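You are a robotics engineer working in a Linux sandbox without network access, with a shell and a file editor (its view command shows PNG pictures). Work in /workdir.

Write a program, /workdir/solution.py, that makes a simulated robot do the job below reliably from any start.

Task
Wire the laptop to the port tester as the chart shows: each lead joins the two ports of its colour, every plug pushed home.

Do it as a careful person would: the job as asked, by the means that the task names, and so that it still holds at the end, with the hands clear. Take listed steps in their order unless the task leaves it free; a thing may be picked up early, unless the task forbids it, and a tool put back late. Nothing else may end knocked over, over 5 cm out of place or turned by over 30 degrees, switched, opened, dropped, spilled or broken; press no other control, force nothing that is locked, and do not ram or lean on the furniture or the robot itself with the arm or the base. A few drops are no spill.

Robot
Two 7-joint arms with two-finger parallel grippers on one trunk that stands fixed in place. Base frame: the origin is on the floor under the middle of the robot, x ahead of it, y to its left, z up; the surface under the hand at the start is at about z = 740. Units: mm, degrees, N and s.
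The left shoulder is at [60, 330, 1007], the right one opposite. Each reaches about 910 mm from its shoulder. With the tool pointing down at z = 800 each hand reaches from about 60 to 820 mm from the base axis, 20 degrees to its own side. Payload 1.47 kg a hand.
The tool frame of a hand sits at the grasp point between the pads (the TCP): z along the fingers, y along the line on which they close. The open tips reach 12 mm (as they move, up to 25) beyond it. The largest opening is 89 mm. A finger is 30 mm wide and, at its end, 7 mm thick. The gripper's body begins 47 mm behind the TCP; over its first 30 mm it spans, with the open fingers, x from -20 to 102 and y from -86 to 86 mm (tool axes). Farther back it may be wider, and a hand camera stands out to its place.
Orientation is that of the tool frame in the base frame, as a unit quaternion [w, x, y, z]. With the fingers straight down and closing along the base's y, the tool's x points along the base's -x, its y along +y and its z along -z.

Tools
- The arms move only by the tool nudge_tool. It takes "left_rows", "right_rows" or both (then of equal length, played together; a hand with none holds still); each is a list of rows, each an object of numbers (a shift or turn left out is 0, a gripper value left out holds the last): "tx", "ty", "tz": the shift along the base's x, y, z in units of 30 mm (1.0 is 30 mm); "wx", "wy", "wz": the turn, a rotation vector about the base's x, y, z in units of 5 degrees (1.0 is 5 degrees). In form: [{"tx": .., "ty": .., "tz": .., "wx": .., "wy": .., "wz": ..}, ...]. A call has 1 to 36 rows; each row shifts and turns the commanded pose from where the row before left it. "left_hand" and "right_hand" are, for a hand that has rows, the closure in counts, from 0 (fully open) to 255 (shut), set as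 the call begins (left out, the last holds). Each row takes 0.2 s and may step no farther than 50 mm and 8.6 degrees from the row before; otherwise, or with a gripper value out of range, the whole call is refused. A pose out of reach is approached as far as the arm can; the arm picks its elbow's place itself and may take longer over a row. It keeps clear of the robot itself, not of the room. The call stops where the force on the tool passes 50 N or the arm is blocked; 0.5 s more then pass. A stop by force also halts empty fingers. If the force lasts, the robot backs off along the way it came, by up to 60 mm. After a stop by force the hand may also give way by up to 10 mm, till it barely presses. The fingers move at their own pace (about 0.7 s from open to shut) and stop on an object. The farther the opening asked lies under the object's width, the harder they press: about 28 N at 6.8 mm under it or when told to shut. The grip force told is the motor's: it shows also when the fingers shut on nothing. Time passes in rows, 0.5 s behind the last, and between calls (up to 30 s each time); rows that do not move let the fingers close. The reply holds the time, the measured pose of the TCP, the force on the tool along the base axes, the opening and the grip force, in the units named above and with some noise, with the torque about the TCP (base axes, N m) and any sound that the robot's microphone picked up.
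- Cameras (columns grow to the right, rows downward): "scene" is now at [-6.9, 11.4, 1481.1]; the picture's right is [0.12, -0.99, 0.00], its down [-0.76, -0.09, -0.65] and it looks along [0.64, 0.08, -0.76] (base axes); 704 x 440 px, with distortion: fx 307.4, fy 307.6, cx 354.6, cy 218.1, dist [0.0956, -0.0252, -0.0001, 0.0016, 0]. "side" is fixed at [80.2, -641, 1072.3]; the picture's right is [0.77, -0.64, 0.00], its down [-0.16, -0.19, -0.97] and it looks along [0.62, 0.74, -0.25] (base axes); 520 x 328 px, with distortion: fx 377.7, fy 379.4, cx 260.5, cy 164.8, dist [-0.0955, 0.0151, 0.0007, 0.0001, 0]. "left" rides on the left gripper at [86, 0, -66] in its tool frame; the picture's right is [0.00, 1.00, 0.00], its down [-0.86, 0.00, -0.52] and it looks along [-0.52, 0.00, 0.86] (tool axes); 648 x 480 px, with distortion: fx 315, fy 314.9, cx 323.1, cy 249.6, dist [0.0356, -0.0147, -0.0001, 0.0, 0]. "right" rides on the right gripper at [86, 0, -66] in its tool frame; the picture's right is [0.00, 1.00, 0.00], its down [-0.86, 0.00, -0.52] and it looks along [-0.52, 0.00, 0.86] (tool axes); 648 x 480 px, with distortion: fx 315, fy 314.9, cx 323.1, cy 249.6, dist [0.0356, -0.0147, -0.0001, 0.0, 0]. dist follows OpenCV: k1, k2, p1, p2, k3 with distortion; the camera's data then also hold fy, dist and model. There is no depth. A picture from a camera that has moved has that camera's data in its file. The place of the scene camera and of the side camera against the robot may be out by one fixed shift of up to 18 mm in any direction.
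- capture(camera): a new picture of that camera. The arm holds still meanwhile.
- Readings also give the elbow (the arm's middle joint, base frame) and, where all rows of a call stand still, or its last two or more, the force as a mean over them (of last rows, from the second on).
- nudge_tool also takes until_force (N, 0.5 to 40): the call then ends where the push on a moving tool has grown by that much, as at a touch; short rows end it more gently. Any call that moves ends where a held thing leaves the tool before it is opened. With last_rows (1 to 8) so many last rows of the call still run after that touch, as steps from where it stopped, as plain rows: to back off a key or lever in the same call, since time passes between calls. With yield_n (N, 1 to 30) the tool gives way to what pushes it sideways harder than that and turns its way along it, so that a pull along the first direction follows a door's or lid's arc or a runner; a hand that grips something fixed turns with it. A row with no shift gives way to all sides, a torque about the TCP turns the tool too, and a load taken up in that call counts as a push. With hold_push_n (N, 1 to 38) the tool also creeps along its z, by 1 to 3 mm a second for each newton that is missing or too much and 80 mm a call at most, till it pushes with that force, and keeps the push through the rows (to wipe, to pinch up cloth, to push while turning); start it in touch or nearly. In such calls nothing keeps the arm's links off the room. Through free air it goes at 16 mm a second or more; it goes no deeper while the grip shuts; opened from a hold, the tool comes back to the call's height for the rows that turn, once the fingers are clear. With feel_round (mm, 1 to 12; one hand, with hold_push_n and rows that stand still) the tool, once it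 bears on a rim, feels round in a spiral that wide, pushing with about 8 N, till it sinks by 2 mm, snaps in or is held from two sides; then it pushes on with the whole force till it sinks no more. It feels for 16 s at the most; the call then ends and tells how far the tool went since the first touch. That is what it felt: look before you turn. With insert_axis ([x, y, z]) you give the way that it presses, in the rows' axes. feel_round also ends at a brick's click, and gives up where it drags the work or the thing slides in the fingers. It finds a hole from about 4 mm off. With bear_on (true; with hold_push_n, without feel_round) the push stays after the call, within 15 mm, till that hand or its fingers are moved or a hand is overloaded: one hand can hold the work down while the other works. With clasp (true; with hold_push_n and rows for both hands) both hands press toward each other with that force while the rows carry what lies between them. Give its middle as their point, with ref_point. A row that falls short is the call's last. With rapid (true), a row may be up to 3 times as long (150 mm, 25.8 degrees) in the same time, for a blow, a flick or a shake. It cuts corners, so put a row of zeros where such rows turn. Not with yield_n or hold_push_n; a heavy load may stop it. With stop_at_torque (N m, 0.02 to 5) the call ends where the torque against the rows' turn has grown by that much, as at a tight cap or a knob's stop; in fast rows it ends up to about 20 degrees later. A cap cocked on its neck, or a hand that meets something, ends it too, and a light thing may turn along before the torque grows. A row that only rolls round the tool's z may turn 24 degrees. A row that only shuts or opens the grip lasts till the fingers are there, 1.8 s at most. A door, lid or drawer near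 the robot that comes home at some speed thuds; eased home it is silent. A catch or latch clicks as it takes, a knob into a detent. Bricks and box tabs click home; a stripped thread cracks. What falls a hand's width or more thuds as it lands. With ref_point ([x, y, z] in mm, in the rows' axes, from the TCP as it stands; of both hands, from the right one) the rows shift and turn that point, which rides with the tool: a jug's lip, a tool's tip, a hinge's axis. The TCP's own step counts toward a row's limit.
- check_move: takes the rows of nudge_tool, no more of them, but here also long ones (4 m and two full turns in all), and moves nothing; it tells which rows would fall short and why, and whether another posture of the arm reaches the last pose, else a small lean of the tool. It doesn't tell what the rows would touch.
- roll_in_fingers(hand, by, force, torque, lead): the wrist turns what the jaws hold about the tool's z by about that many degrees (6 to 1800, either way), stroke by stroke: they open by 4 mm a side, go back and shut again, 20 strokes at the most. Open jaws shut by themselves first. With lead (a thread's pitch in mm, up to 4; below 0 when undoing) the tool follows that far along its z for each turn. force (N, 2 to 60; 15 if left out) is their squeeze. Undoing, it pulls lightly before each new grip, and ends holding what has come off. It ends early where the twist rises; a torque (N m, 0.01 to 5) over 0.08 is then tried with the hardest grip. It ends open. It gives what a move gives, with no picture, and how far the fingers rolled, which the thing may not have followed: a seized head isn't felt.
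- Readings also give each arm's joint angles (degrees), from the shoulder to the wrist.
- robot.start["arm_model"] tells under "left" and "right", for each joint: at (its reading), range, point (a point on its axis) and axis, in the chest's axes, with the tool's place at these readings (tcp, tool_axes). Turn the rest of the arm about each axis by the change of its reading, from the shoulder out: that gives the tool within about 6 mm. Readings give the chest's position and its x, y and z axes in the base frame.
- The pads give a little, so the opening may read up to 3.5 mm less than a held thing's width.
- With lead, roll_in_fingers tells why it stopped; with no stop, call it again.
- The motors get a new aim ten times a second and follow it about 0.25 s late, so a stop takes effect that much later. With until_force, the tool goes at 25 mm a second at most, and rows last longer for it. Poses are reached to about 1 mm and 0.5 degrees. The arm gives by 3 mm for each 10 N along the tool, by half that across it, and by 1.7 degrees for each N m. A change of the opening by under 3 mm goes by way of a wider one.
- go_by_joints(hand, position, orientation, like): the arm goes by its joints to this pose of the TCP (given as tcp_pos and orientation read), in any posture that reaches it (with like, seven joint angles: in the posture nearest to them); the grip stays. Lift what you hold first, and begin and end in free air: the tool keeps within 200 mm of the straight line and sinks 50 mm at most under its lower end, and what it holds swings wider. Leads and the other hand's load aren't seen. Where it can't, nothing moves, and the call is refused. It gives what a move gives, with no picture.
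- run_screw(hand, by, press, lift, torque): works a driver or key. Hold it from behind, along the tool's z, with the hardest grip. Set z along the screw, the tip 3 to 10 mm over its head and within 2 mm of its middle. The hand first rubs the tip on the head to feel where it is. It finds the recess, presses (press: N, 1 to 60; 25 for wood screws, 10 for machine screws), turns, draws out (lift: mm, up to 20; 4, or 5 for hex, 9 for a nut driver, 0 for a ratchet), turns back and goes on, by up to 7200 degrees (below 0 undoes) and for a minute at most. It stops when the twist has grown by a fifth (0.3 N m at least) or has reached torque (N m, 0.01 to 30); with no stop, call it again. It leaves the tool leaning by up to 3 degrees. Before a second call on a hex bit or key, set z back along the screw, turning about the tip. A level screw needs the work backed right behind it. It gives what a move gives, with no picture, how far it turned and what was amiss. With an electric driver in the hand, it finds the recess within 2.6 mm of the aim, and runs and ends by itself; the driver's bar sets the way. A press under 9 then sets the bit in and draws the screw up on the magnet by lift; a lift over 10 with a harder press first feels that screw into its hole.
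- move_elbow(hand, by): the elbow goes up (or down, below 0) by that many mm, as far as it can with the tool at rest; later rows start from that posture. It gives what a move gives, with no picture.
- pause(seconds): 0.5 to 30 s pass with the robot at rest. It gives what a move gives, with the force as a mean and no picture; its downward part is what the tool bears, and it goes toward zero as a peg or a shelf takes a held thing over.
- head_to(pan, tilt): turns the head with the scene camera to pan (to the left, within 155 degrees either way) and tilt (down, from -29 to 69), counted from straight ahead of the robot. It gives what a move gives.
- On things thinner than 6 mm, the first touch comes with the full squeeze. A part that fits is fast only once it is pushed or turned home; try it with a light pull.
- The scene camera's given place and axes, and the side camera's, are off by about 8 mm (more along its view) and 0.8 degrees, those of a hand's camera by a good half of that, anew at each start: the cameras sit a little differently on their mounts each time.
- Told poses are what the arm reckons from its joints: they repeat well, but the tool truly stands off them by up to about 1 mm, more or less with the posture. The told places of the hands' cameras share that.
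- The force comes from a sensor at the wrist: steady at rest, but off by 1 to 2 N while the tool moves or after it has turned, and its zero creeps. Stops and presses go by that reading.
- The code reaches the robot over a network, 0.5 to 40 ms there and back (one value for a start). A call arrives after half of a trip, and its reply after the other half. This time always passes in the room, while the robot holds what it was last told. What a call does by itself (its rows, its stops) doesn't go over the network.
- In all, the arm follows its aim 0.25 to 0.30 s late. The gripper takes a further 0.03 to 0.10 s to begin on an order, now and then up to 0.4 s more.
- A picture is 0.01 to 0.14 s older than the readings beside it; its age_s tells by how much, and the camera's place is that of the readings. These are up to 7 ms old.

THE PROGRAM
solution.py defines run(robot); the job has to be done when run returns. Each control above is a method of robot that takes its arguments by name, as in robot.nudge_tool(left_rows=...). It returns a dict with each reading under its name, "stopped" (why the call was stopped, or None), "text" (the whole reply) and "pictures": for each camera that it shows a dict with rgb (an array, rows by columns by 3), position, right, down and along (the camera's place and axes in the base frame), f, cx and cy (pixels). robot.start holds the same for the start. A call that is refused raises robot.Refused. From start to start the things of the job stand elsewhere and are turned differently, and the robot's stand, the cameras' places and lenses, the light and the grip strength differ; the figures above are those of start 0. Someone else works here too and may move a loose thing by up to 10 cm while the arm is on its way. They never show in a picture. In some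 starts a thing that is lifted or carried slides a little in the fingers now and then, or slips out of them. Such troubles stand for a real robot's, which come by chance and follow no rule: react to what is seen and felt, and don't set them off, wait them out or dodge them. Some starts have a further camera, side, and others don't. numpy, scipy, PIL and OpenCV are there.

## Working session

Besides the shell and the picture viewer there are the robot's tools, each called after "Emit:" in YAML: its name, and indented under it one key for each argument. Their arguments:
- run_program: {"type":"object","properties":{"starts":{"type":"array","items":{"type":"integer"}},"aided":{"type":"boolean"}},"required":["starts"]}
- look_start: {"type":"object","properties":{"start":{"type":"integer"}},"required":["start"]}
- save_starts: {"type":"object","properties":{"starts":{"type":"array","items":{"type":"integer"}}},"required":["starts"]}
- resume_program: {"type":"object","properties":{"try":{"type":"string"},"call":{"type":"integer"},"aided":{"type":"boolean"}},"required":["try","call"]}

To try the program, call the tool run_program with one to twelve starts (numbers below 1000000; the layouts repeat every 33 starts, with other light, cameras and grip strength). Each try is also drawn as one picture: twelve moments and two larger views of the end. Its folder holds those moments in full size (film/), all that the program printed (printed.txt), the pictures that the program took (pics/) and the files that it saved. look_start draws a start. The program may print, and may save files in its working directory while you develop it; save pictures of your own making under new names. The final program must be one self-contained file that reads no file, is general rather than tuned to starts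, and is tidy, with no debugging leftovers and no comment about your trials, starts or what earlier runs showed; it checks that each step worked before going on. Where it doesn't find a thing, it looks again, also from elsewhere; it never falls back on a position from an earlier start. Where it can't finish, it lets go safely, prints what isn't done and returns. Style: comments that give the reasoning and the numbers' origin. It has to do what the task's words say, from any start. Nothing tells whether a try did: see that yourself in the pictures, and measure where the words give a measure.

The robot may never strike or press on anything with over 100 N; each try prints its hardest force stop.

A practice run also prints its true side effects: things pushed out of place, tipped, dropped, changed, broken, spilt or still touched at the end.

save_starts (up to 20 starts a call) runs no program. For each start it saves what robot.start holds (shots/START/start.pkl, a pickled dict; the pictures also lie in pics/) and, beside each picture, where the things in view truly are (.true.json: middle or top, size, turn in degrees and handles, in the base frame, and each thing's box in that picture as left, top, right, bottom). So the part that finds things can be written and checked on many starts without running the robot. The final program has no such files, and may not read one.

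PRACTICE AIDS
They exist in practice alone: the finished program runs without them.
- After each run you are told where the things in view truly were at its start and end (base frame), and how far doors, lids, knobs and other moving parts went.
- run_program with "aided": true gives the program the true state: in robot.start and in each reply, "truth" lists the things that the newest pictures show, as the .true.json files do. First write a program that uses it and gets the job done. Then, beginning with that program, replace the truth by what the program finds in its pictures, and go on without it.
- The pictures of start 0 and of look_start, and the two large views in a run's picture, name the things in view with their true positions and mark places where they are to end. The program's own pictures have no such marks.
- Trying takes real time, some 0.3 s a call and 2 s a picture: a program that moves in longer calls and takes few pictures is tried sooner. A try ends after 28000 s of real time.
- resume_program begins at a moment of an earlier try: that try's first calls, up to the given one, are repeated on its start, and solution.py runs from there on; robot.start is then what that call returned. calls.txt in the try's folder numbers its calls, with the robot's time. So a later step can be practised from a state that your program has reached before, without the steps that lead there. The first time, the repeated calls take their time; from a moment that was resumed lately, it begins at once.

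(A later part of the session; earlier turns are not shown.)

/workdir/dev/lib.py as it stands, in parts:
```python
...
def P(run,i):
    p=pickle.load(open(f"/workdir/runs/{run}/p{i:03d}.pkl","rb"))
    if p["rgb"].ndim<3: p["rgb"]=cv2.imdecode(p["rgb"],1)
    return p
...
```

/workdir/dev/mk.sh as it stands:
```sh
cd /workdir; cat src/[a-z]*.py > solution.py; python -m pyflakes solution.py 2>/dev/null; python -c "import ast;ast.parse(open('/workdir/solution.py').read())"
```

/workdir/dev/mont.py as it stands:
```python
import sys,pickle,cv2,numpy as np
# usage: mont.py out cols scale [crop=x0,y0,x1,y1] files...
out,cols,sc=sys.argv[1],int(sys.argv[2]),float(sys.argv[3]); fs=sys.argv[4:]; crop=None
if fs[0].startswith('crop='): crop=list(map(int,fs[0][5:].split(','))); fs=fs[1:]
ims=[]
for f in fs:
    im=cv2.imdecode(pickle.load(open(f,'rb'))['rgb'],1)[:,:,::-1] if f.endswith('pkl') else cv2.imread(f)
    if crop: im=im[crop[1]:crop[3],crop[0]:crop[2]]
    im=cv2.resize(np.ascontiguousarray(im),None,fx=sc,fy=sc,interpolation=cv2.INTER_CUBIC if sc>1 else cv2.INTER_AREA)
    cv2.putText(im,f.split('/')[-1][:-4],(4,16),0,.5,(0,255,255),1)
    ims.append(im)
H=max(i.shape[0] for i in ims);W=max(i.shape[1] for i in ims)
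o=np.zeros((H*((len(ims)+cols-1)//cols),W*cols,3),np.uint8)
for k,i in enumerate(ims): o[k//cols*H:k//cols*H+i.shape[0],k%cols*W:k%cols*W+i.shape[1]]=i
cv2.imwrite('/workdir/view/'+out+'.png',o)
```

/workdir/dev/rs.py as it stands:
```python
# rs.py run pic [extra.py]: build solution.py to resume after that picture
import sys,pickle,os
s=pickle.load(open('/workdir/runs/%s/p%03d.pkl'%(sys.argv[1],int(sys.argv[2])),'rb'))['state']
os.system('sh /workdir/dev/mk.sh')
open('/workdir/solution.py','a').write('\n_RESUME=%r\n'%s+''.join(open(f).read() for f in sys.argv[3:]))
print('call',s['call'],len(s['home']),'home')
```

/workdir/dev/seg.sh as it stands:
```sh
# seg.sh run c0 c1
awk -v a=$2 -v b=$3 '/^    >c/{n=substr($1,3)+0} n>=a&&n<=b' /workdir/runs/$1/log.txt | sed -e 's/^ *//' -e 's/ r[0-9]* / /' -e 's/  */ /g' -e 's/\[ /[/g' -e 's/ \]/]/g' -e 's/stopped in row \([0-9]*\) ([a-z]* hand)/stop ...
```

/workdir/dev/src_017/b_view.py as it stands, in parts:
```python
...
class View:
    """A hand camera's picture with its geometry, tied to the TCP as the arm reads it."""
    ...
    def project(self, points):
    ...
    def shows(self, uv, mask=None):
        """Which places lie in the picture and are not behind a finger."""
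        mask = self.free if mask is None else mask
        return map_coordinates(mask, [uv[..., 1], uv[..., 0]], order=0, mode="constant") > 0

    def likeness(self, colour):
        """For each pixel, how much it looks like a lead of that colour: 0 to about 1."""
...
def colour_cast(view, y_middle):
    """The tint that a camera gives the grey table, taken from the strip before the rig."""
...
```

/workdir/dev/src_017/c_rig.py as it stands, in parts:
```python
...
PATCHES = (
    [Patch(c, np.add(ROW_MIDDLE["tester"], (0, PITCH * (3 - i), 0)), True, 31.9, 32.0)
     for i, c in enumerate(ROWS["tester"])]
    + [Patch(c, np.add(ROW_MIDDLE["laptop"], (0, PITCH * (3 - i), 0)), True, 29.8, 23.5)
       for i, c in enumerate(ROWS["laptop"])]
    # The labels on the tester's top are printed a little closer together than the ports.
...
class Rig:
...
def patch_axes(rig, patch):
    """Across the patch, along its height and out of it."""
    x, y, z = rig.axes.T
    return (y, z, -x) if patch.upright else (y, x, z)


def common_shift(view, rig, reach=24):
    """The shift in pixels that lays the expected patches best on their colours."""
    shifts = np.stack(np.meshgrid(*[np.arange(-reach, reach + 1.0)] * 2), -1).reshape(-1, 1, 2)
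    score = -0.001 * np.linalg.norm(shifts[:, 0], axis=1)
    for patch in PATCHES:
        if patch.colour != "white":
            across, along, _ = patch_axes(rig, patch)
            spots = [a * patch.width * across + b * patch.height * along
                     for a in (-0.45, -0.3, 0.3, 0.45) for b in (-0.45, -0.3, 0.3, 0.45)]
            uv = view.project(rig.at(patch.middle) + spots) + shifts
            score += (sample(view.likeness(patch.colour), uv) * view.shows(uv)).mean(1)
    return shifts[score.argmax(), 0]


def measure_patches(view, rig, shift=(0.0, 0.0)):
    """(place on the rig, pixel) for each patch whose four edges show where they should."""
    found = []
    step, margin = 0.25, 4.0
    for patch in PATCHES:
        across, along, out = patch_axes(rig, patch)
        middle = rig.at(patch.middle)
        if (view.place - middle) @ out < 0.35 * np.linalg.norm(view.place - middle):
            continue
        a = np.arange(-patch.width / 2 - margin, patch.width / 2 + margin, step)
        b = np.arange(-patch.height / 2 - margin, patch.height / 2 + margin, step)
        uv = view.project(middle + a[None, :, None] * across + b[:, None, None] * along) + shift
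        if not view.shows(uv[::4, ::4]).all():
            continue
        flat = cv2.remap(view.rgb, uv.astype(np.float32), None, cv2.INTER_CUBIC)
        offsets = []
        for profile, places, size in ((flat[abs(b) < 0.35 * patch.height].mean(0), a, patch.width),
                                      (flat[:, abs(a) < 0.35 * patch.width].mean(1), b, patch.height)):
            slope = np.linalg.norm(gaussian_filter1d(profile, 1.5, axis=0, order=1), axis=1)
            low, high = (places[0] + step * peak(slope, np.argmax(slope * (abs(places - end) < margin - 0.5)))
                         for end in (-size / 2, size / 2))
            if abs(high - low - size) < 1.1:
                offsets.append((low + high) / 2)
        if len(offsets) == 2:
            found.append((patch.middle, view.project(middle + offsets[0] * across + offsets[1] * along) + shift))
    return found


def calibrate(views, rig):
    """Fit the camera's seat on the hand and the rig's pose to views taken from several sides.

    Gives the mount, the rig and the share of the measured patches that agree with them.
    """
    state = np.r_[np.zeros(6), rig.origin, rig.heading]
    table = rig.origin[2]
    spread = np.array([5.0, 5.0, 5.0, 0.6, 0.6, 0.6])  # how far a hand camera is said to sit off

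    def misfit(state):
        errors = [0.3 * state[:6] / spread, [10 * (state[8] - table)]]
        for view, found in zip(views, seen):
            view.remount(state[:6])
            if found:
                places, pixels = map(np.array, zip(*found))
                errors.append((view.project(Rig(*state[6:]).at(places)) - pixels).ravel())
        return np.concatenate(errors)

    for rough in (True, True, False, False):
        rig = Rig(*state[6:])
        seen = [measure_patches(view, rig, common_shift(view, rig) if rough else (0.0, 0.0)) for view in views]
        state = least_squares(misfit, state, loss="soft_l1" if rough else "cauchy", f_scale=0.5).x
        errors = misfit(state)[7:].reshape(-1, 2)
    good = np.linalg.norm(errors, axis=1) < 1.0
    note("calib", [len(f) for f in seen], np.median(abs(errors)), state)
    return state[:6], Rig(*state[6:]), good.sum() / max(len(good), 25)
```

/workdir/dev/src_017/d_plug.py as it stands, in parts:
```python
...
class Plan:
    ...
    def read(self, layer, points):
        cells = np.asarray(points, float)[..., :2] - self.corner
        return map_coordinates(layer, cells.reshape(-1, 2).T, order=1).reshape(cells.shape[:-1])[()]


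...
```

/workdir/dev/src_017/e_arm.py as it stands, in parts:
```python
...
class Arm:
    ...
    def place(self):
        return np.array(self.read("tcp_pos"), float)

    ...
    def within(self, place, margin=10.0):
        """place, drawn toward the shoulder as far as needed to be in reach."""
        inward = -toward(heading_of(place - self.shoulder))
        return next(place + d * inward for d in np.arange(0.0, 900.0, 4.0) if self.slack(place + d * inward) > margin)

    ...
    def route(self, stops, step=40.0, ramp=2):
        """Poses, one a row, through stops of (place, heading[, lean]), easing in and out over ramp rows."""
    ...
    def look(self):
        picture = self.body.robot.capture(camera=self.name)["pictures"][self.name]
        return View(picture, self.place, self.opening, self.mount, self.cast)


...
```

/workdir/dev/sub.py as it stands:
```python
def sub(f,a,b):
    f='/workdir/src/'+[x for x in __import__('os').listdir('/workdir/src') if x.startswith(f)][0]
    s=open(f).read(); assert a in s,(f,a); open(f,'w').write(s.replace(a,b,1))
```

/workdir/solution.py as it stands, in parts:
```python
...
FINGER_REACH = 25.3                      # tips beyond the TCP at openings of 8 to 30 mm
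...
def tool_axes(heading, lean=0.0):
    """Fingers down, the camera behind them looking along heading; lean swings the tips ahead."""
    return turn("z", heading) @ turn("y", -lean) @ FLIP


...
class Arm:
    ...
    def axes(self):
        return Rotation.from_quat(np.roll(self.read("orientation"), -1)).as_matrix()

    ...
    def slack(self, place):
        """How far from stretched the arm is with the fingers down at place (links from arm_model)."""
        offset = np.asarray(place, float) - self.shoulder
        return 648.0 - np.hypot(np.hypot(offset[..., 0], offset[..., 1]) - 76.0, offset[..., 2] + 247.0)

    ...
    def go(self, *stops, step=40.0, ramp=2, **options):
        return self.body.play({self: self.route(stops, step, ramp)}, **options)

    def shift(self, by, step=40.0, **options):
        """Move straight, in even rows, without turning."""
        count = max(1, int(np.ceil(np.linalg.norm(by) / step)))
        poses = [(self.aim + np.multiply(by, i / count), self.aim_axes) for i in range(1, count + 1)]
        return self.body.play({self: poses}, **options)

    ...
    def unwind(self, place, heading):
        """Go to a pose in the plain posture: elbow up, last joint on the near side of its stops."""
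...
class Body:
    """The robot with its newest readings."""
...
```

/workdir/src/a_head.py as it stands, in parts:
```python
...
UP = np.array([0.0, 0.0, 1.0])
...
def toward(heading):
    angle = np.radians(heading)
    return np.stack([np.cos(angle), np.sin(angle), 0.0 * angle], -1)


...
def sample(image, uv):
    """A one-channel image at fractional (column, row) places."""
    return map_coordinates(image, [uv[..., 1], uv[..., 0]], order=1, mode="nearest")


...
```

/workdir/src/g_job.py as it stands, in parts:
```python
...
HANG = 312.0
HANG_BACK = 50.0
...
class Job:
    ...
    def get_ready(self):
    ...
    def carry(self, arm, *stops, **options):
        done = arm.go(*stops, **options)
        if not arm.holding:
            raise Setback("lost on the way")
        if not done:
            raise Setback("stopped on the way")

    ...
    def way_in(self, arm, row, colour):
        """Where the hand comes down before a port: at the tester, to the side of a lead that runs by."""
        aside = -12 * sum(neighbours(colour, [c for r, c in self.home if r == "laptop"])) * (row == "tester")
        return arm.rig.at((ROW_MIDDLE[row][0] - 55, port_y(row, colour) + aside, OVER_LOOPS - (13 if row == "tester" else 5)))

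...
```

View /workdir/view/a.png

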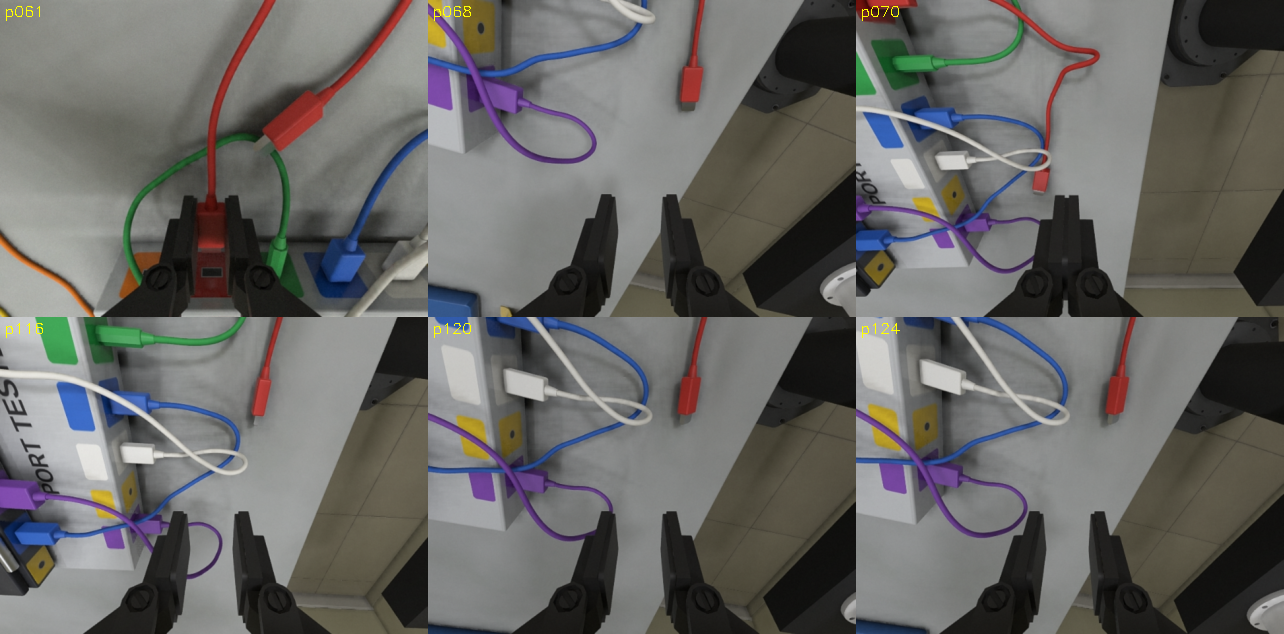

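```bash
cd /workdir && cat dev/seg.sh; f(){ awk "/>c$2 /,/>c$3 /" runs/$1/log.txt | sed -E 's/ t[0-9]+ r[0-9]+//; s/ w ([0-9.]+) \[[^]]*\]/ w\1/; s/ +/ /g; s/; the commanded pose is now the measured one//; s/stopped in row//' | cut -c1-190; }; f 018_start117 182 191; echo; f 018_start117 219 228; echo;  f 018_start118 375 396; python dev/mont.py a 3 2.5 crop=240,230,410,440 runs/018_start117/p050.pkl runs/018_start117/p056.pkl runs/018_start118/p094.pkl
```

```text
# seg.sh run c0 c1
awk -v a=$2 -v b=$3 '/^    >c/{n=substr($1,3)+0} n>=a&&n<=b' /workdir/runs/$1/log.txt | sed -e 's/^ *//' -e 's/ r[0-9]* / /' -e 's/  */ /g' -e 's/\[ /[/g' -e 's/ \]/]/g' -e 's/stopped in row \([0-9]*\) ([a-z]* hand)/stop\1/' | cut -c1-${4:-230}
 >c182 r [558.9 72.7 784.9] h-0 e [0. 0. 0.3] [ 0.1 -0.2 -0.3] F [0.2, -0.4, 0.1] w12.1 
 pic p050 right
# inhand 0.0 0.0 0.97 [ 6.33 0. -18.73 0. 0. 0. ]
 >c184 r [576.9 72.6 784.9] h-0 e [-0.2 0.1 0.6] [ 0.1 -0.1 -0.3] F [-0.4, -0.2, 0.0] w12.1 
 >c185 r [596.8 72.6 785.1] h-0 e [-10.9 0.1 -0.5] [-0.1 0.5 -0.1] F [-0.5, 0.3, -0.6] w12.1  10 (right hand): touch
# contact tester yellow short 4.98 tip 10.0 off [-4.98 0.08 -0.33]
 >c186 r [605.9 72.7 784.6] h-0 e [-17.4 -0.2 -0.1] [ 0.1 -0.1 0.1] F [-1.1, -0.2, -0.4] w12.1  9 (right hand): touch
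# JAM 17 -22.71
 >c187 r [608.5 72.5 784.5] h-0 e [-19.4 0.2 0.2] [-0.3 0.6 0. ] F [-4.1, -1.5, 0.2] w12.1  14 (right hand): touch
# JAM 30 -22.11
 >c188 r [579.9 72.6 784.9] h-0 e [ 0.5 -0.3 0.4] [ 0.6 -0.8 0.1] F [-0.3, -0.1, -0.4] w12.1 
 >c189 r [580. 72.6 785. ] h-0 e [10.5 1.2 1.7] [-1.4 5. -1.4] F [-1.2, 0.0, -0.5] w12.1  3 (right hand): it sank and bears again, or is held from two sides
# contact tester yellow short 0.38 tip 10.0 off [-0.38 1.18 1.77]
 >c190 r [610.5 73.8 786.7] h-1 e [-20. 0.1 0.2] [-0.3 0.5 0. ] F [-3.0, -0.8, -0.2] w12.1  6 (right hand): touch
# JAM 17 -20.71
 >c191 r [610.5 73.9 786.9] h-1 e [-19.4 -0.2 -0.3] [0.2 0.1 0.3] F [-3.5, -1.4, 0.3] w12.1  16 (right hand): touch

 >c219 r [502.2 -41.8 766.3] h-93 e [0.2 0. 0.2] [0. 0. 0.] F [0.1, 0.1, 0.1] w20.0 
 >c220 r [502.2 -41.8 766.4] h-93 e [0.1 0. 0.1] [0. 0. 0.] F [0.2, 0.1, 0.2] w12.1 
# grasp yellow touched 0.1 w 12.1 27.8 1.0
 >c221 r [558.7 72.7 786.9] h-0 e [ 0.2 -0.2 -0.5] [-0.1 -0.2 -0.4] F [0.3, -0.2, 0.1] w12.1 
 pic p056 right
# inhand 0.8 2.21 0.92 [ 6.26 -0. -20.75 0. -0.71 0. ]
 >c223 r [576.7 72.6 786.9] h-0 e [-0.6 0.2 0.4] [-0.1 -0.2 0.1] F [-0.1, -0.4, -0.2] w12.1 
 >c224 r [596.5 72.7 787. ] h-0 e [-15. -0.5 -0.8] [-0.1 -0. 0.1] F [-0.6, -0.1, -0.2] w12.1  6 (right hand): touch
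# contact tester yellow short 9.19 tip 10.0 off [-9.19 -0.42 -0.67]
 >c225 r [579.7 72.6 786.9] h-0 e [0.5 0.2 1.5] [ 0. -0.1 0. ] F [-0.2, 0.3, -0.1] w12.1 
 >c226 r [579.8 72.7 787.3] h-0 e [12.7 0.8 2.7] [-1.4 9.2 -1.3] F [-1.5, -0.9, 0.5] w11.7  3 (right hand): it sank and bears again, or is held from two sides
# contact tester yellow short -1.81 tip 10.0 off [1.81 0.88 3.13]
 >c227 r [612.5 73.5 790. ] h-1 e [-19.9 0.1 0.1] [ 0. 0.3 -0. ] F [-1.5, -0.2, 0.1] w12.1  6 (right hand): touch
# JAM 17 -18.61
 >c228 r [612.6 73.6 790.1] h-1 e [-18.2 0.1 -0.8] [-0.3 0.1 0. ] F [-1.2, -0.5, -0.5] w12.1 heard: snap |  15 (right hand): touch

 >c375 r [ 488.9 -297.4 765.7] h-105 e [-0.2 -0.1 0.9] [ 0.1 0.1 -0.1] F [0.1, 0.1, 0.1] w18.9 
 >c376 r [ 488.8 -297.4 765.9] h-105 e [-0.1 0. 0.6] [ 0.1 0.1 -0.1] F [0.2, 0.2, -0.1] w10.8 
# grasp green touched -0.3 w 10.8 27.6 1.2
 >c377 r [557.7 -53. 787.9] h0 e [ 0.3 0.2 -0.1] [ 0.1 -0.2 -0.4] F [-0.7, -0.6, -0.5] w10.8 
 pic p094 right
# inhand 1.6 -0.07 0.73 [ 6.37 0. -21.88 0. 0.07 0. ]
 >c379 r [572.6 -53. 786.7] h0 e [ 0.1 0.3 -0.5] [0.1 0. 0.2] F [-0.6, -1.0, -0.3] w10.8 
 >c380 r [594.6 -52.8 786.6] h0 e [-10.3 -0.1 -0.1] [ 0.1 -0.1 0.1] F [0.3, -0.1, -0.2] w10.8  11 (right hand): touch
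# contact tester green short 4.28 tip 12.0 off [-4.28 0.04 -0.19]
 >c381 r [604.3 -52.8 786.5] h0 e [-17.6 0.1 0. ] [-0.3 0.5 -0.1] F [0.2, -0.2, -0.8] w10.8  9 (right hand): touch
# JAM 17 -23.33
 >c382 r [606.7 -52.6 786.5] h0 e [-18.7 -0.2 -1.7] [ 0.2 0.6 -0. ] F [-2.3, -1.0, 0.3] w10.8  17 (right hand): touch
# JAM 30 -22.03
 >c383 r [575.6 -53. 786.7] h0 e [1.3 0.1 0.5] [-0.1 -0.9 -0.1] F [0.0, 0.0, 0.1] w10.8 
 >c384 r [575.9 -53. 786.8] h0 e [13. 0.7 -0. ] [-1.1 3.4 -0.4] F [-3.2, -0.4, 0.4] w10.8  3 (right hand): it sank and bears again, or is held from two sides
# contact tester green short -0.32 tip 12.0 off [0.32 0.64 0.11]
 >c385 r [608.9 -52.2 786.8] h-0 e [-19.5 0. 0.3] [-0.2 0.7 0. ] F [-1.6, -0.2, -0.2] w10.8  6 (right hand): touch
# JAM 17 -20.63
 >c386 r [609.4 -52.1 787.1] h-0 e [-19.2 0. -0.9] [-0.2 0.5 0. ] F [-4.1, -0.6, 0.6] w10.8  15 (right hand): touch
# JAM 30 -19.83
# NOSNAP
 >c387 r [589.7 -52.1 786.2] h-0 e [ 0.1 -0.1 -0.4] [ 0.5 -0.7 0.1] F [-3.1, -0.6, 0.6] w10.8 
 >c388 r [556.6 -53. 786.7] h0 e [ 1.6 -0.4 0.9] [ 0.5 -0.6 -0.2] F [0.3, -0.2, -0.2] w10.8 
 >c389 r [573.7 -53. 787.9] h0 e [ 1.5 -0.3 0.9] [ 0.5 -0.6 -0.2] F [0.1, -0.3, -0.1] w10.8 
 >c390 r [596.1 -53. 788.1] h0 e [-18.7 0.8 0.2] [ 0.3 -0.5 -0.1] F [-0.5, 0.2, -0.2] w10.8  5 (right hand): touch
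# contact tester green short 12.29 tip 12.0 off [-12.3 0.74 0.41]
 >c391 r [576.7 -53. 787.9] h0 e [ 0.5 -0.4 0.5] [ 0. -0. -0.] F [-0.3, 0.1, 0.0] w10.8 
 >c392 r [576.8 -53.1 788. ] h0 e [12.4 0.4 -2.8] [-0.8 4.4 0. ] F [-0.8, 0.5, -1.6] w10.8  3 (right hand): it sank and bears again, or is held from two sides
# contact tester green short 0.5 tip 12.0 off [-0.5 0.24 -2.69]
 >c393 r [609.2 -52.6 785.2] h0 e [-19.8 0.1 0.1] [-0.2 0.2 0. ] F [-1.7, 0.4, -0.6] w10.8  7 (right hand): touch
# JAM 17 -20.63
 >c394 r [609.4 -52.4 785.3] h0 e [-16.5 -0.2 -0.4] [-0.1 0.6 0. ] F [-0.2, 0.5, -1.3] w10.8 heard: snap |  17 (right hand): touch
# pushed tester green short -3.2 True off [ 3.2 0.34 -2.99]
 >c395 r [592.4 -52.6 784.9] h0 e [ 0.2 -0.1 -0.3] [ 0.3 -0.8 -0. ] F [-0.3, 0.1, -0.8] w10.8 
 >c396 r [592.5 -52.6 784.8] h0 e [-0.3 0.4 0.2] [ 0.4 -0.4 -0. ] F [-1.8, 1.6, -1.3] w17.2 
```

View /workdir/view/a.png

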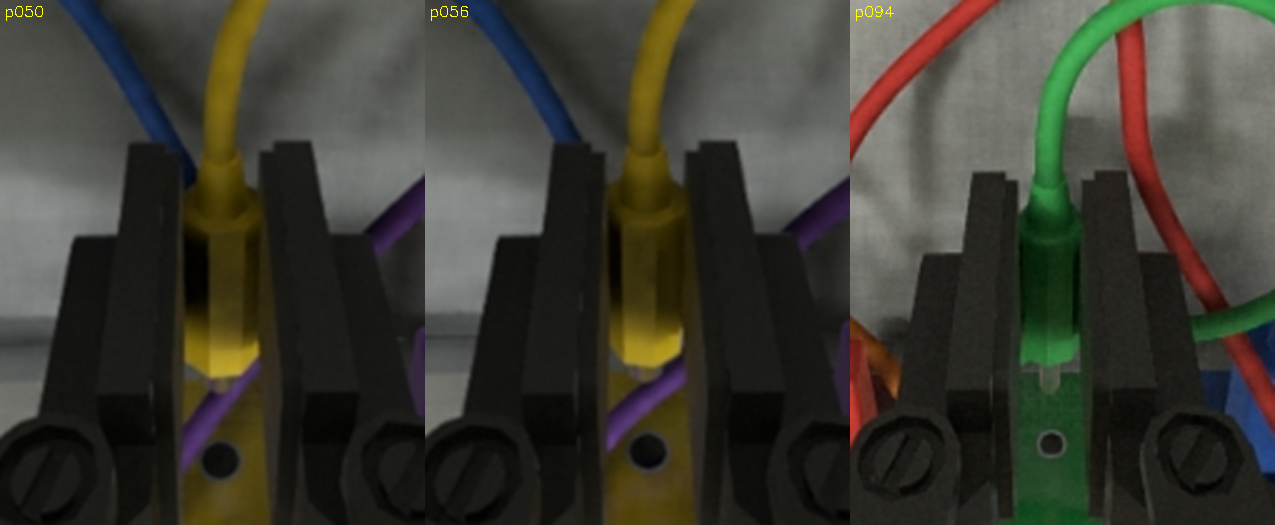

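```bash
cd /workdir && python dev/br.py -a 018_start118 | grep -E "red L|purple L" | cut -c1-40; cat > /tmp/e.py <<'E'
exec(open('/workdir/dev/sub.py').read())
s=open('/workdir/src/c_rig.py').read()
a=s.index('def common_shift'); b=s.index('def measure_patches')
s=s[:a]+'''def rig_as_seen(view, rig):
    """The rig shifted and turned so that its patches lie best on their colours in this one view.

    The search starts 30 mm wide, for two cameras that sit off in opposite ways, and narrows twice.
    """
    pose = np.r_[rig.origin, rig.heading]
    rim = [(a, b) for a in (-0.42, 0, 0.42) for b in (-0.42, 0, 0.42) if a or b]  # the port itself is dark
    for steps, count in (((6, 6, 6, 0), 5), ((3, 3, 3, 1.5), 3), ((1.2, 1.2, 1.2, 0.5), 2)):
        poses = pose + np.stack(np.meshgrid(*[np.unique(step * np.arange(-count, count + 1)) for step in steps]), -1).reshape(-1, 4)
        turns, score = Rotation.from_rotvec(np.outer(poses[:, 3], UP), degrees=True).as_matrix(), 0.0
        for patch in (patch for patch in PATCHES if patch.colour != "white"):
            across, along, _ = patch_axes(Rig(0, 0, 0, 0), patch)
            spots = np.array([patch.middle + a * patch.width * across + b * patch.height * along for a, b in rim])
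            uv = view.project(poses[:, None, :3] + spots @ turns.transpose(0, 2, 1))
            score += (sample(cv2.GaussianBlur(view.likeness(patch.colour), (0, 0), 2), uv) * view.shows(uv)).mean(1)
        pose = poses[score.argmax()]
    return Rig(*pose)


'''+s[b:]
open('/workdir/src/c_rig.py','w').write(s)
sub('c','def measure_patches(view, rig, shift=(0.0, 0.0)):','def measure_patches(view, rig):')
sub('c','b[:, None, None] * along) + shift','b[:, None, None] * along)')
sub('c','offsets[1] * along) + shift))','offsets[1] * along)))')
sub('c','''    for rough in (True, True, False, False):''','''    for rough in (True, False, False):''')
sub('c','measure_patches(view, rig, common_shift(view, rig) if rough else (0.0, 0.0))','measure_patches(view, rig_as_seen(view, rig) if rough else rig)')
E
python /tmp/e.py; cat > dev/j2.py <<'E'
exec(open('/workdir/dev/lib.py').read())
import time
rng=np.random.default_rng(int(sys.argv[1]))
def note(*a): global last; last=a
for run in sorted(glob.glob('/workdir/runs/01[678]_*'))[int(sys.argv[1])%2::2]:
    run=run.split('/')[-1]
    for ids in (range(3,9),range(9,15)):
        ps=[P(run,i) for i in ids]
        if len({p['arm'] for p in ps})>1: continue
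        vs=[View(p,p['tcp'],p['opening'],np.zeros(6),np.ones(3)) for p in ps]
        ref=P(run,40)['rig'] if run!='018_start124' else (610,-111,740,0)
        cast=np.median([colour_cast(v,ref[1]) for v in vs],0)
        vs=[View(p,p['tcp'],p['opening'],np.zeros(6),cast) for p in ps]
        t=time.time(); d=rng.choice([-1,1],3)*(13,13,3)
        m,r,ag=calibrate(vs,Rig(ref[0]+d[0],ref[1]+d[1],740,d[2]))
        print(run[9:],ps[0]['arm'][0],sum(last[1]),'%.2f'%ag,(r.origin[:2]-ref[:2]).round(1),'%.0fs'%(time.time()-t),end=' | ')
E
(python dev/j2.py 0 > /tmp/a0 &  python dev/j2.py 1 > /tmp/a1; wait); cat /tmp/a0 /tmp/a1
```

```text
p23 c66 l purple L z0.0 r1/-1 q0.95 t-0.
p53 c202 r red L z0.0 r2/-0 q0.95 t-0.1 
16 l 40 1.00 [-0.2 -0.4] 3s | 16 r 43 1.00 [ 0. -0.] 3s | 24 l 44 1.00 [ 0.2 -1. ] 3s | 24 r 37 1.00 [-0. -0.] 2s | 32 l 39 1.00 [-0.8 -1. ] 3s | 32 r 45 1.00 [ 0. -0.] 3s | 7 l 39 1.00 [ 0.8 -0.5] 3s | 7 r 39 1.00 [0. 0.] 2s | 33 l 39 1.00 [-0.3 -0.3] 3s | 33 r 47 1.00 [-0.1 -0.2] 3s | 39 l 46 1.00 [ 0.5 -0.1] 2s | 39 r 43 1.00 [-0. -0.] 2s | 43 l 39 1.00 [0. 0.] 2s | 43 r 43 1.00 [ 1.3 -0.5] 2s | 46 l 34 1.00 [1.3 0.2] 2s | 46 r 43 1.00 [0. 0.] 3s | 54 l 37 1.00 [-0.  0.] 3s | 54 r 42 1.00 [0.6 1. ] 2s | 100 l 41 1.00 [-0. -0.] 3s | 100 r 46 1.00 [ 0.1 -0.2] 2s | 114 l 43 1.00 [ 0. -0.] 2s | 114 r 41 1.00 [-0.3 -0.2] 3s | 118 l 40 1.00 [0.7 0.5] 3s | 118 r 41 1.00 [ 0. -0.] 3s | 121 l 27 1.00 [ 0.8 -0.4] 2s | 121 r 40 1.00 [-0.2  0. ] 2s | 124 l 36 1.00 [ 0.1 -0.5] 3s | 21 l 36 1.00 [ 0.1 -0.1] 2s | 21 r 43 1.00 [-0.  0.] 3s | 3 l 36 1.00 [-0.7  1.5] 3s | 3 r 44 1.00 [ 0. -0.] 3s | 4 l 38 1.00 [0. 0.] 3s | 4 r 45 1.00 [-0.4 -0. ] 3s | 9 l 40 1.00 [-0. -0.] 3s | 9 r 40 0.97 [0.  0.5] 3s | 34 l 36 1.00 [ 0.3 -1.2] 3s | 34 r 38 1.00 [0. 0.] 3s | 41 l 37 1.00 [-0.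 -0.] 2s | 41 r 45 1.00 [-0.4 -1.4] 2s | 44 l 35 1.00 [-0.5 -0.3] 2s | 44 r 43 1.00 [ 0. -0.] 3s | 47 l 39 1.00 [-0. -0.] 3s | 47 r 42 1.00 [-0.2 -0.3] 3s | 65 l 36 1.00 [ 0.6 -0.9] 2s | 65 r 42 1.00 [-0. -0.] 3s | 104 l 39 1.00 [-1.  -0.6] 3s | 104 r 40 1.00 [ 0. -0.] 3s | 117 l 44 1.00 [-1.1 -0.9] 3s | 117 r 39 1.00 [ 0. -0.] 3s | 119 l 41 1.00 [ 0. -0.] 3s | 119 r 38 1.00 [-0.3  0.4] 3s | 122 l 41 1.00 [-0. -0.] 2s | 122 r 45 1.00 [ 0.4 -0.8] 3s | 125 l 42 1.00 [0.2 0.4] 3s | 125 r 47 1.00 [-0. -0.] 3s | 
```

```bash
cd /workdir && sh dev/seg.sh 017_start34 134 139 200; sh dev/mk.sh; cat >> solution.py <<'E'

def run(robot):
    b=Body(robot); a=b.arms[1]
    a.unwind(np.array([470.,-100,900]),-90)
    for lean in (0,6,12,20,-12,-22):
        a.go((np.array([480.,-50,782]),-90,lean),opening=20)
        a.shift(-24*UP,step=1,until_force=3)
        print(lean,(a.place+FINGER_REACH*a.axes[:,2])[2].round(1)); a.shift(25*UP)
    a.go((np.array([480.,-50,900]),-40,0))
    for y,lean in ((30,0),(52,4),(78,8),(102,12),(115,12),(125,12),(152,20)):
        p=np.array([671.,y,870]); ok=a.go((p-(60,0,0),0,lean),(p,0,lean))
        print(y,lean,ok,a.slack(p-247*(tool_axes(0,lean)[:,2]+UP)).round(),(a.place-p).round(1),np.round(a.read('joint angles')))
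E
```

```text
>c134 t263 r [343.2 -51.9 875.5] h-173 e [0.4 0. -0.1] [0. -0.1 -0.1] F [0.3, 0.0, 0.2] w 24.9 [19 -7 26 140 4 46 34] 
pic p040 right
>c136 t265 r [332. 37.4 875.5] h-173 e [-0.2 0. 0.4] [0. -0.1 0.1] F [0.1, -0.2, 0.0] w 24.9 [23 5 31 128 -4 48 49] 
pic p041 right
# close [392.36 -0.41 0.] 187.82 0 [384.6 -1.48 737.47 187.82 -22.44 0.] 0.97 0.0
>c138 t267 r [382.8 -1.7 778.1] h-172 e [0. -0.4 -0.3] [0.2 0. 0.] F [0.3, -0.1, 0.1] w 20.1 [24 15 21 139 -66 20 97] 
>c139 t270 r [382.8 -1.8 763.] h-172 e [0. 0. -0.] [0.1 0. 0.] F [0.0, -0.1, -0.2] w 20.1 [25 18 19 138 -71 19 102] 
```

Emit:
run_program:
  starts: [0]
  aided: true

```text
start 0: the program ran to its end; ended at 54 s after 27 calls; force stops 0; side effects: none; picture: runs/019_start0/film.png
truly, at the start (base frame, mm): yellow lead middle [595.0, -233.0, 744.0]; yellow plug middle [744.0, -203.0, 747.0], turned -78.0 degrees; yellow plug middle [446.0, -263.0, 746.0], turned -79.0 degrees; blue lead middle [729.0, 453.0, 744.0]; blue plug middle [879.0, 422.0, 746.0], turned -101.0 degrees; blue plug middle [578.0, 482.0, 746.0], turned -101.0 degrees; purple lead middle [605.0, 289.0, 743.0]; purple plug middle [752.0, 256.0, 745.0], turned -102.0 degrees; purple plug middle [456.0, 320.0, 745.0], turned -102.0 degrees; red lead middle [685.0, -280.0, 744.0]; red plug middle [821.0, -215.0, 746.0], turned -64.0 degrees; red plug middle [548.0, -346.0, 745.0], turned -64.0 degrees; white lead middle [729.0, 427.0, 743.0]; white plug middle [869.0, 485.0, 745.0], turned -68.0 degrees; white plug middle [588.0, 373.0, 745.0], turned -68.0 degrees; orange lead middle [685.0, -211.0, 742.0]
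truly, at the end (base frame, mm): yellow lead middle [595.0, -233.0, 744.0]; yellow plug middle [744.0, -203.0, 747.0], turned -78.0 degrees; yellow plug middle [446.0, -263.0, 746.0], turned -79.0 degrees; blue lead middle [729.0, 453.0, 744.0]; blue plug middle [879.0, 422.0, 746.0], turned -101.0 degrees; blue plug middle [578.0, 482.0, 746.0], turned -101.0 degrees; purple lead middle [605.0, 289.0, 743.0]; purple plug middle [752.0, 256.0, 745.0], turned -102.0 degrees; purple plug middle [456.0, 320.0, 745.0], turned -102.0 degrees; red lead middle [685.0, -280.0, 744.0]; red plug middle [821.0, -215.0, 746.0], turned -64.0 degrees; red plug middle [548.0, -346.0, 745.0], turned -64.0 degrees; white lead middle [729.0, 427.0, 743.0]; white plug middle [869.0, 485.0, 745.0], turned -68.0 degrees; white plug middle [588.0, 373.0, 745.0], turned -68.0 degrees; orange lead middle [685.0, -211.0, 742.0]
0 740.2
6 741.4
12 742.9
20 745.1
-12 743.3
-22 745.6
30 0 True 5.0 [-0.3  0.4  0. ] [  24.   64.   20.   36.  -18.   82. -144.]
52 4 True 9.0 [-0.2 -0.3 -0.5] [  25.   61.   20.   42.  -20.   76. -141.]
78 8 True 9.0 [ 0.3 -0.4 -1.1] [  27.   61.   19.   42.  -22.   72. -138.]
102 12 True 8.0 [-0.3  0.4 -0.3] [  30.   62.   18.   43.  -25.   69. -135.]
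115 12 True 0.0 [ 0.2 -0.4  0.4] [  33.   67.   18.   32.  -25.   73. -136.]
125 12 False -6.0 [-5.3 -0.3 -0.5] [  36.   73.   17.   21.  -25.   78. -137.]
152 20 True 3.0 [-0.1  0.3 -0.1] [  37.   67.   14.   35.  -29.   66. -130.]
```

```bash
cd /workdir && cat dev/x1.py; cat > dev/x2.py <<'E'
_TRIES=1
_play=Body.play
def play(s,routes,**k):
    a=list(routes)[0]; r=routes[a]
    if not a.holding or len(r)<8: return _play(s,routes,**k)
    ok=_play(s,routes,**k)
    s.robot.capture(camera='scene')
    return ok
Body.play=play
Job.insert=lambda *a: os._exit(0)
E
python dev/rs.py 018_start122 58 dev/x2.py; sh dev/seg.sh 018_start122 230 236 170
```

```text
def _work(self):
    self.survey(True)
    for name,colour in _PICK:
        arm=self.arms[name=='r']
        self.park(self.other(arm))
        hold=next(h for h in self.dearer(self.table.plug_holds(colour)) if self.fits(arm,h))
        hold=self.close_look(arm,hold); self.grasp(arm,hold)
        top, drag = self.hang_spot(arm, hold); note('top',top,drag)
        mid=(arm.aim+50*UP)*0.35+0.65*top
        for stops in ((arm.aim + 50 * UP, mid), (top,), (arm.within(top + 70 * UP),)):
            self.carry(arm, *[(place, arm.bearable(arm.heading, place, 160)) for place in stops], step=20, ramp=4)
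            arm.look(); self.body.robot.capture(camera='scene')
    self.proud={}
Job.work=_work
def _run(robot):
    job=Job(robot); job.get_ready(); job.work()
call 223 8 home
>c230 t481 r [451.8 -301.8 760.8] h-173 e [-0.2 -0. 4.] [0.1 0.1 0.] F [-0.3, 0.0, 0.6] w 24.8 [2 9 2 145 -1 26 -3] stop12: touch
>c231 t482 r [451.6 -301.8 765.5] h-173 e [-0.3 0. 0.3] [-0. -0. -0.] F [-0.2, 0.0, 0.5] w 24.8 [2 9 2 145 -1 26 -3] 
>c232 t484 r [451.5 -301.8 765.6] h-173 e [-0.2 -0.1 0.1] [-0. -0. -0.] F [-0.1, 0.0, 0.4] w 16.1 [2 9 2 145 -1 26 -3] 
# grasp red touched -0.15 w 16.1 27.8 0.9
# lay 74.91 [426.86 231.63 739.3] -57.0 -57.0 drag 0.0
>c233 t490 r [642.8 -292.5 1141.3] h-173 e [0.8 0.5 -0.2] [0.1 0.2 0.] F [-0.3, -0.1, -0.6] w 16.1 [2 31 2 45 -1 104 -3] 
>c234 t494 r [413. 164.2 1121.3] h-57 e [1. 0.2 0.2] [0.1 0.1 -0.1] F [-0.5, -0.1, 0.2] w 16.1 [43 39 29 38 -18 106 -62] 
>c235 t499 r [555.2 16.5 861.5] h0 e [0.5 -0.5 0.5] [-0. 0.1 0.2] F [-1.2, -0.3, -0.2] w 16.1 [8 37 35 90 -23 60 -132] 
>c236 t501 r [559.2 4.6 786.6] h0 e [0. -0.3 -0.2] [0. -0.2 -0.1] F [-0.9, -0.3, 0.0] w 16.1 [8 43 32 94 -27 52 -130] 
pic p061 right
# inhand -0.2 -3.28 0.9 [5.25 -0. -21.03 0. 0.28 0.]
```

```bash
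cd /workdir && cat > dev/x2.py <<'E'
def _run(robot):
    job=Job(robot); job.get_ready()
    arm=job.arms[1]; arm.width=arm.opening
    tip,last,run=np.array([426.86,231.63,739.3]),-57,-57
    def hand(along, height):
        return arm.within(tip + along * toward(run) + HANG_BACK * toward(last) + height * UP, 3)
    arm.look()
    job.carry(arm, (hand(-20, HANG + 70), last), ramp=5.4)
    job.carry(arm, (hand(-20, HANG + 10), last), (hand(90, HANG - 27), last), (hand(170, HANG - 97), 0.7 * last),
                   (job.way_in(arm, 'tester', 'red'), job.rig.heading), step=22)
E
python dev/rs.py 018_start122 58 dev/x2.py
```

```text
call 223 8 home
```

Emit:
resume_program:
  try: "018_start122"
  call: 233

```text
start 122: the program ran to its end; ended at 499 s after 3 calls; force stops 0; side effects: red test lead tester is still touched; picture: runs/020_start122/film.png
truly, at the start (base frame, mm): yellow lead middle [716.0, -209.0, 743.0]; yellow plug middle [858.0, -158.0, 746.0], turned -70.0 degrees; yellow plug middle [573.0, -262.0, 746.0], turned -70.0 degrees; blue lead middle [677.0, 477.0, 743.0]; blue plug middle [831.0, 482.0, 746.0], turned -87.0 degrees; blue plug middle [524.0, 468.0, 746.0], turned -87.0 degrees; purple lead middle [600.0, 344.0, 743.0]; purple plug middle [751.0, 346.0, 745.0], turned -88.0 degrees; purple plug middle [449.0, 338.0, 745.0], turned -88.0 degrees; red lead middle [597.0, -285.0, 743.0]; red plug middle [747.0, -267.0, 745.0], turned -83.0 degrees; red plug middle [446.0, -303.0, 745.0], turned -83.0 degrees; white lead middle [598.0, 448.0, 743.0]; white plug middle [749.0, 452.0, 745.0], turned -89.0 degrees; white plug middle [446.0, 447.0, 745.0], turned -89.0 degrees; orange lead middle [606.0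, -146.0, 743.0]
truly, at the end (base frame, mm): yellow lead middle [716.0, -209.0, 743.0]; yellow plug middle [858.0, -158.0, 746.0], turned -70.0 degrees; yellow plug middle [573.0, -262.0, 746.0], turned -70.0 degrees; blue lead middle [564.0, 151.0, 772.0]; blue plug middle [598.0, 89.0, 766.0], turned -90.0 degrees; blue plug middle [678.0, 194.0, 806.0], turned 90.0 degrees; purple lead middle [569.0, 201.0, 797.0]; purple plug middle [676.0, 152.0, 807.0], turned -90.0 degrees; purple plug middle [596.0, 215.0, 766.0], turned 90.0 degrees; red lead middle [464.0, 51.0, 788.0]; red plug middle [512.0, 48.0, 753.0], turned 67.0 degrees; red plug middle [561.0, 16.0, 841.0], turned 90.0 degrees; white lead middle [564.0, 106.0, 784.0]; white plug middle [676.0, 68.0, 806.0], turned -90.0 degrees; white plug middle [596.0, 131.0, 766.0], turned 90.0 degrees; orange lead middle [606.0, -146.0, 743.0]
```

```bash
cd /workdir && ls runs/020_start122/film; python -c "
import cv2,glob
print(cv2.imread(sorted(glob.glob('runs/020_start122/film/*'))[0]).shape)"; python dev/mont.py a 4 0.52 $(ls runs/020_start122/film/* | sed -n '3,10p')
```

```text
00_0s.png
01_28s.png
02_52s.png
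03_75s.png
04_101s.png
05_131s.png
06_157s.png
07_199s.png
08_257s.png
09_326s.png
10_405s.png
11_499s.png
(400, 640, 3)
```

View /workdir/view/a.png

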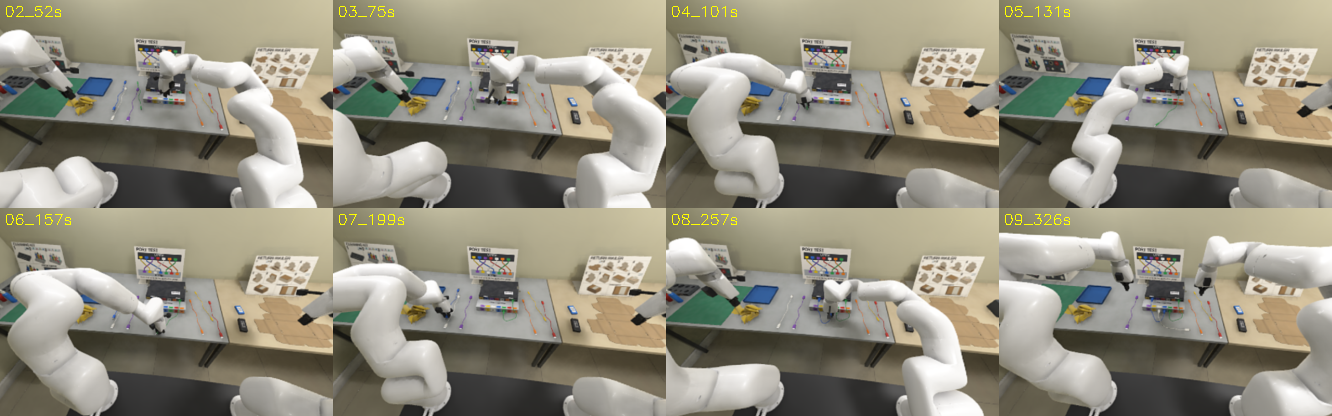

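```bash
cd /workdir && cat > dev/x2.py <<'E'
def _run(robot):
    job=Job(robot); job.get_ready()
    arm=job.arms[1]; arm.width=arm.opening
    tip,last,run=np.array([426.86,231.63,739.3]),-57,-57
    def hand(along, height):
        return arm.within(tip + along * toward(run) + HANG_BACK * toward(last) + height * UP, 3)
    job.carry(arm, (hand(-20, HANG + 70), last), ramp=5.4)
    r=arm.route([(hand(-20, HANG + 10), last), (hand(90, HANG - 27), last), (hand(170, HANG - 97), 0.7 * last),
                   (job.way_in(arm, 'tester', 'red'), job.rig.heading)], step=22)
    for i in range(0,len(r),3):
        t=robot.capture(camera='scene')['truth']
        print(arm.place.round(),[x.get('middle') for x in t if 'red' in x['name']])
        job.body.play({arm:r[i:i+3]})
E
python dev/rs.py 018_start122 58 dev/x2.py
```

```text
call 223 8 home
```

Emit:
resume_program:
  try: "018_start122"
  call: 233
  aided: true

```text
start 122: the program ran to its end; ended at 503 s after 15 calls; force stops 0; side effects: red test lead tester is still touched; picture: runs/021_start122/film.png
truly, at the start (base frame, mm): yellow lead middle [716.0, -209.0, 743.0]; yellow plug middle [858.0, -158.0, 746.0], turned -70.0 degrees; yellow plug middle [573.0, -262.0, 746.0], turned -70.0 degrees; blue lead middle [677.0, 477.0, 743.0]; blue plug middle [831.0, 482.0, 746.0], turned -87.0 degrees; blue plug middle [524.0, 468.0, 746.0], turned -87.0 degrees; purple lead middle [600.0, 344.0, 743.0]; purple plug middle [751.0, 346.0, 745.0], turned -88.0 degrees; purple plug middle [449.0, 338.0, 745.0], turned -88.0 degrees; red lead middle [597.0, -285.0, 743.0]; red plug middle [747.0, -267.0, 745.0], turned -83.0 degrees; red plug middle [446.0, -303.0, 745.0], turned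 -83.0 degrees; white lead middle [598.0, 448.0, 743.0]; white plug middle [749.0, 452.0, 745.0], turned -89.0 degrees; white plug middle [446.0, 447.0, 745.0], turned -89.0 degrees; orange lead middle [606.0, -146.0, 743.0]
truly, at the end (base frame, mm): yellow lead middle [716.0, -209.0, 743.0]; yellow plug middle [858.0, -158.0, 746.0], turned -70.0 degrees; yellow plug middle [573.0, -262.0, 746.0], turned -70.0 degrees; blue lead middle [564.0, 151.0, 772.0]; blue plug middle [598.0, 89.0, 766.0], turned -90.0 degrees; blue plug middle [678.0, 194.0, 806.0], turned 90.0 degrees; purple lead middle [569.0, 201.0, 797.0]; purple plug middle [676.0, 152.0, 807.0], turned -90.0 degrees; purple plug middle [596.0, 215.0, 766.0], turned 90.0 degrees; red lead middle [462.0, 80.0, 779.0]; red plug middle [418.0, 209.0, 745.0], turned 11.0 degrees; red plug middle [561.0, 16.0, 840.0], turned 90.0 degrees; white lead middle [564.0, 106.0, 784.0]; white plug middle [676.0, 68.0, 807.0], turned -90.0 degrees; white plug middle [596.0, 131.0, 766.0], turned 90.0 degrees; orange lead middle [606.0, -146.0, 743.0]
[ 412.  164. 1122.] [None, None, None]
[ 427.  184. 1080.] [None, None, None]
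[ 460.  163. 1047.] [None, None, None]
[ 501.  116. 1027.] [None, None, None]
[528.  75. 983.] [None, None, None]
[548.  41. 936.] [None, None, None]
[553.  24. 883.] [None, None, None]
```

```bash
cd /workdir && ls runs/021_start122/pics | grep png | tail -7 | tr '\n' ' '; python dev/mont.py a 4 1.4 crop=215,90,445,300 $(ls runs/021_start122/pics/*scene.png | tail -7)
```

```text
279_scene.png 281_scene.png 283_scene.png 285_scene.png 287_scene.png 289_scene.png 291_scene.png 
```

View /workdir/view/a.png

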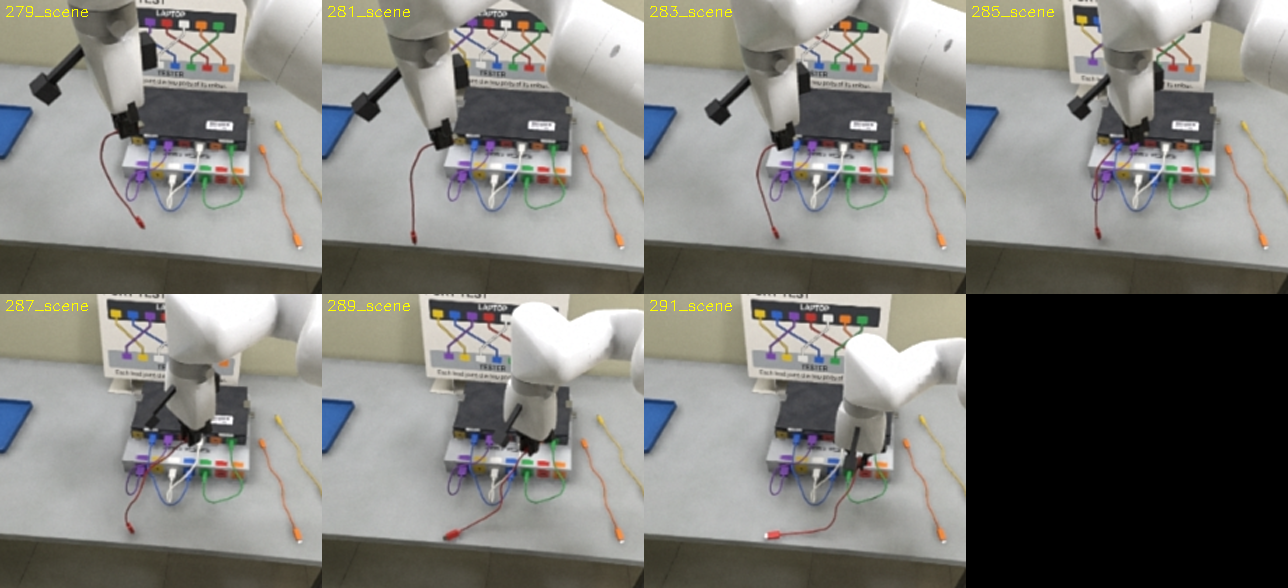

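```bash
cd /workdir && python -c "
import json,glob
print([x for x in json.load(open(glob.glob('shots/0/pics/*scene.true.json')[0])) if 'red plug' in str(x)][:1] )" 2>&1 | cut -c1-400; python -c "
import json,glob
print(str(json.load(open(glob.glob('shots/0/pics/*scene.true.json')[0])))[:500])"
```

```text
[]
{'time_s': 0.0, 'things': [{'name': 'yellow lead', 'centre': [595.0, -233.0, 744.0], 'corners': [[724.0, -207.0, 747.0], [724.0, -207.0, 747.0], [466.0, -259.0, 746.0], [466.0, -259.0, 746.0]], 'top_z': 748.0, 'box': [449, 206, 473, 271]}, {'name': 'yellow plug', 'centre': [744.0, -203.0, 747.0], 'size': [12.0, 12.0, 46.0], 'yaw': -78.0, 'tilt': 88, 'foot_top_z': [738.0, 755.0]}, {'name': 'yellow plug', 'centre': [446.0, -263.0, 746.0], 'size': [12.0, 12.0, 46.0], 'yaw': -79.0, 'tilt': 90, 'foot
```

```bash
cd /workdir && cat > dev/x2.py <<'E'
def _swing(robot,arm,n,name='red plug'):
    out=[]
    for i in range(n):
        r=robot.capture(camera='scene'); t=r['truth']; t=t['things'] if isinstance(t,dict) else t
        ps=[x['centre'] for x in t if x['name']==name]
        if ps:
            p=min(ps,key=lambda p:p[2])-arm.place; out.append('%.1f:%.0f,%.0f'%(r['clock']%100,p[0],p[1]))
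        time.sleep(0.2)
    print(*out)
def _run(robot):
    job=Job(robot); job.get_ready()
    arm=job.arms[1]; arm.width=arm.opening
    tip,last,run=np.array([426.86,231.63,739.3]),-57,-57
    def hand(along, height):
        return arm.within(tip + along * toward(run) + HANG_BACK * toward(last) + height * UP, 3)
    _swing(robot,arm,8); robot.pause(seconds=4); _swing(robot,arm,6); robot.pause(seconds=10); _swing(robot,arm,5)
    job.carry(arm, (hand(-20, HANG + 70), last), ramp=5.4)
    _swing(robot,arm,8); robot.pause(seconds=3); _swing(robot,arm,6)
E
python dev/rs.py 018_start122 58 dev/x2.py
```

```text
call 223 8 home
```

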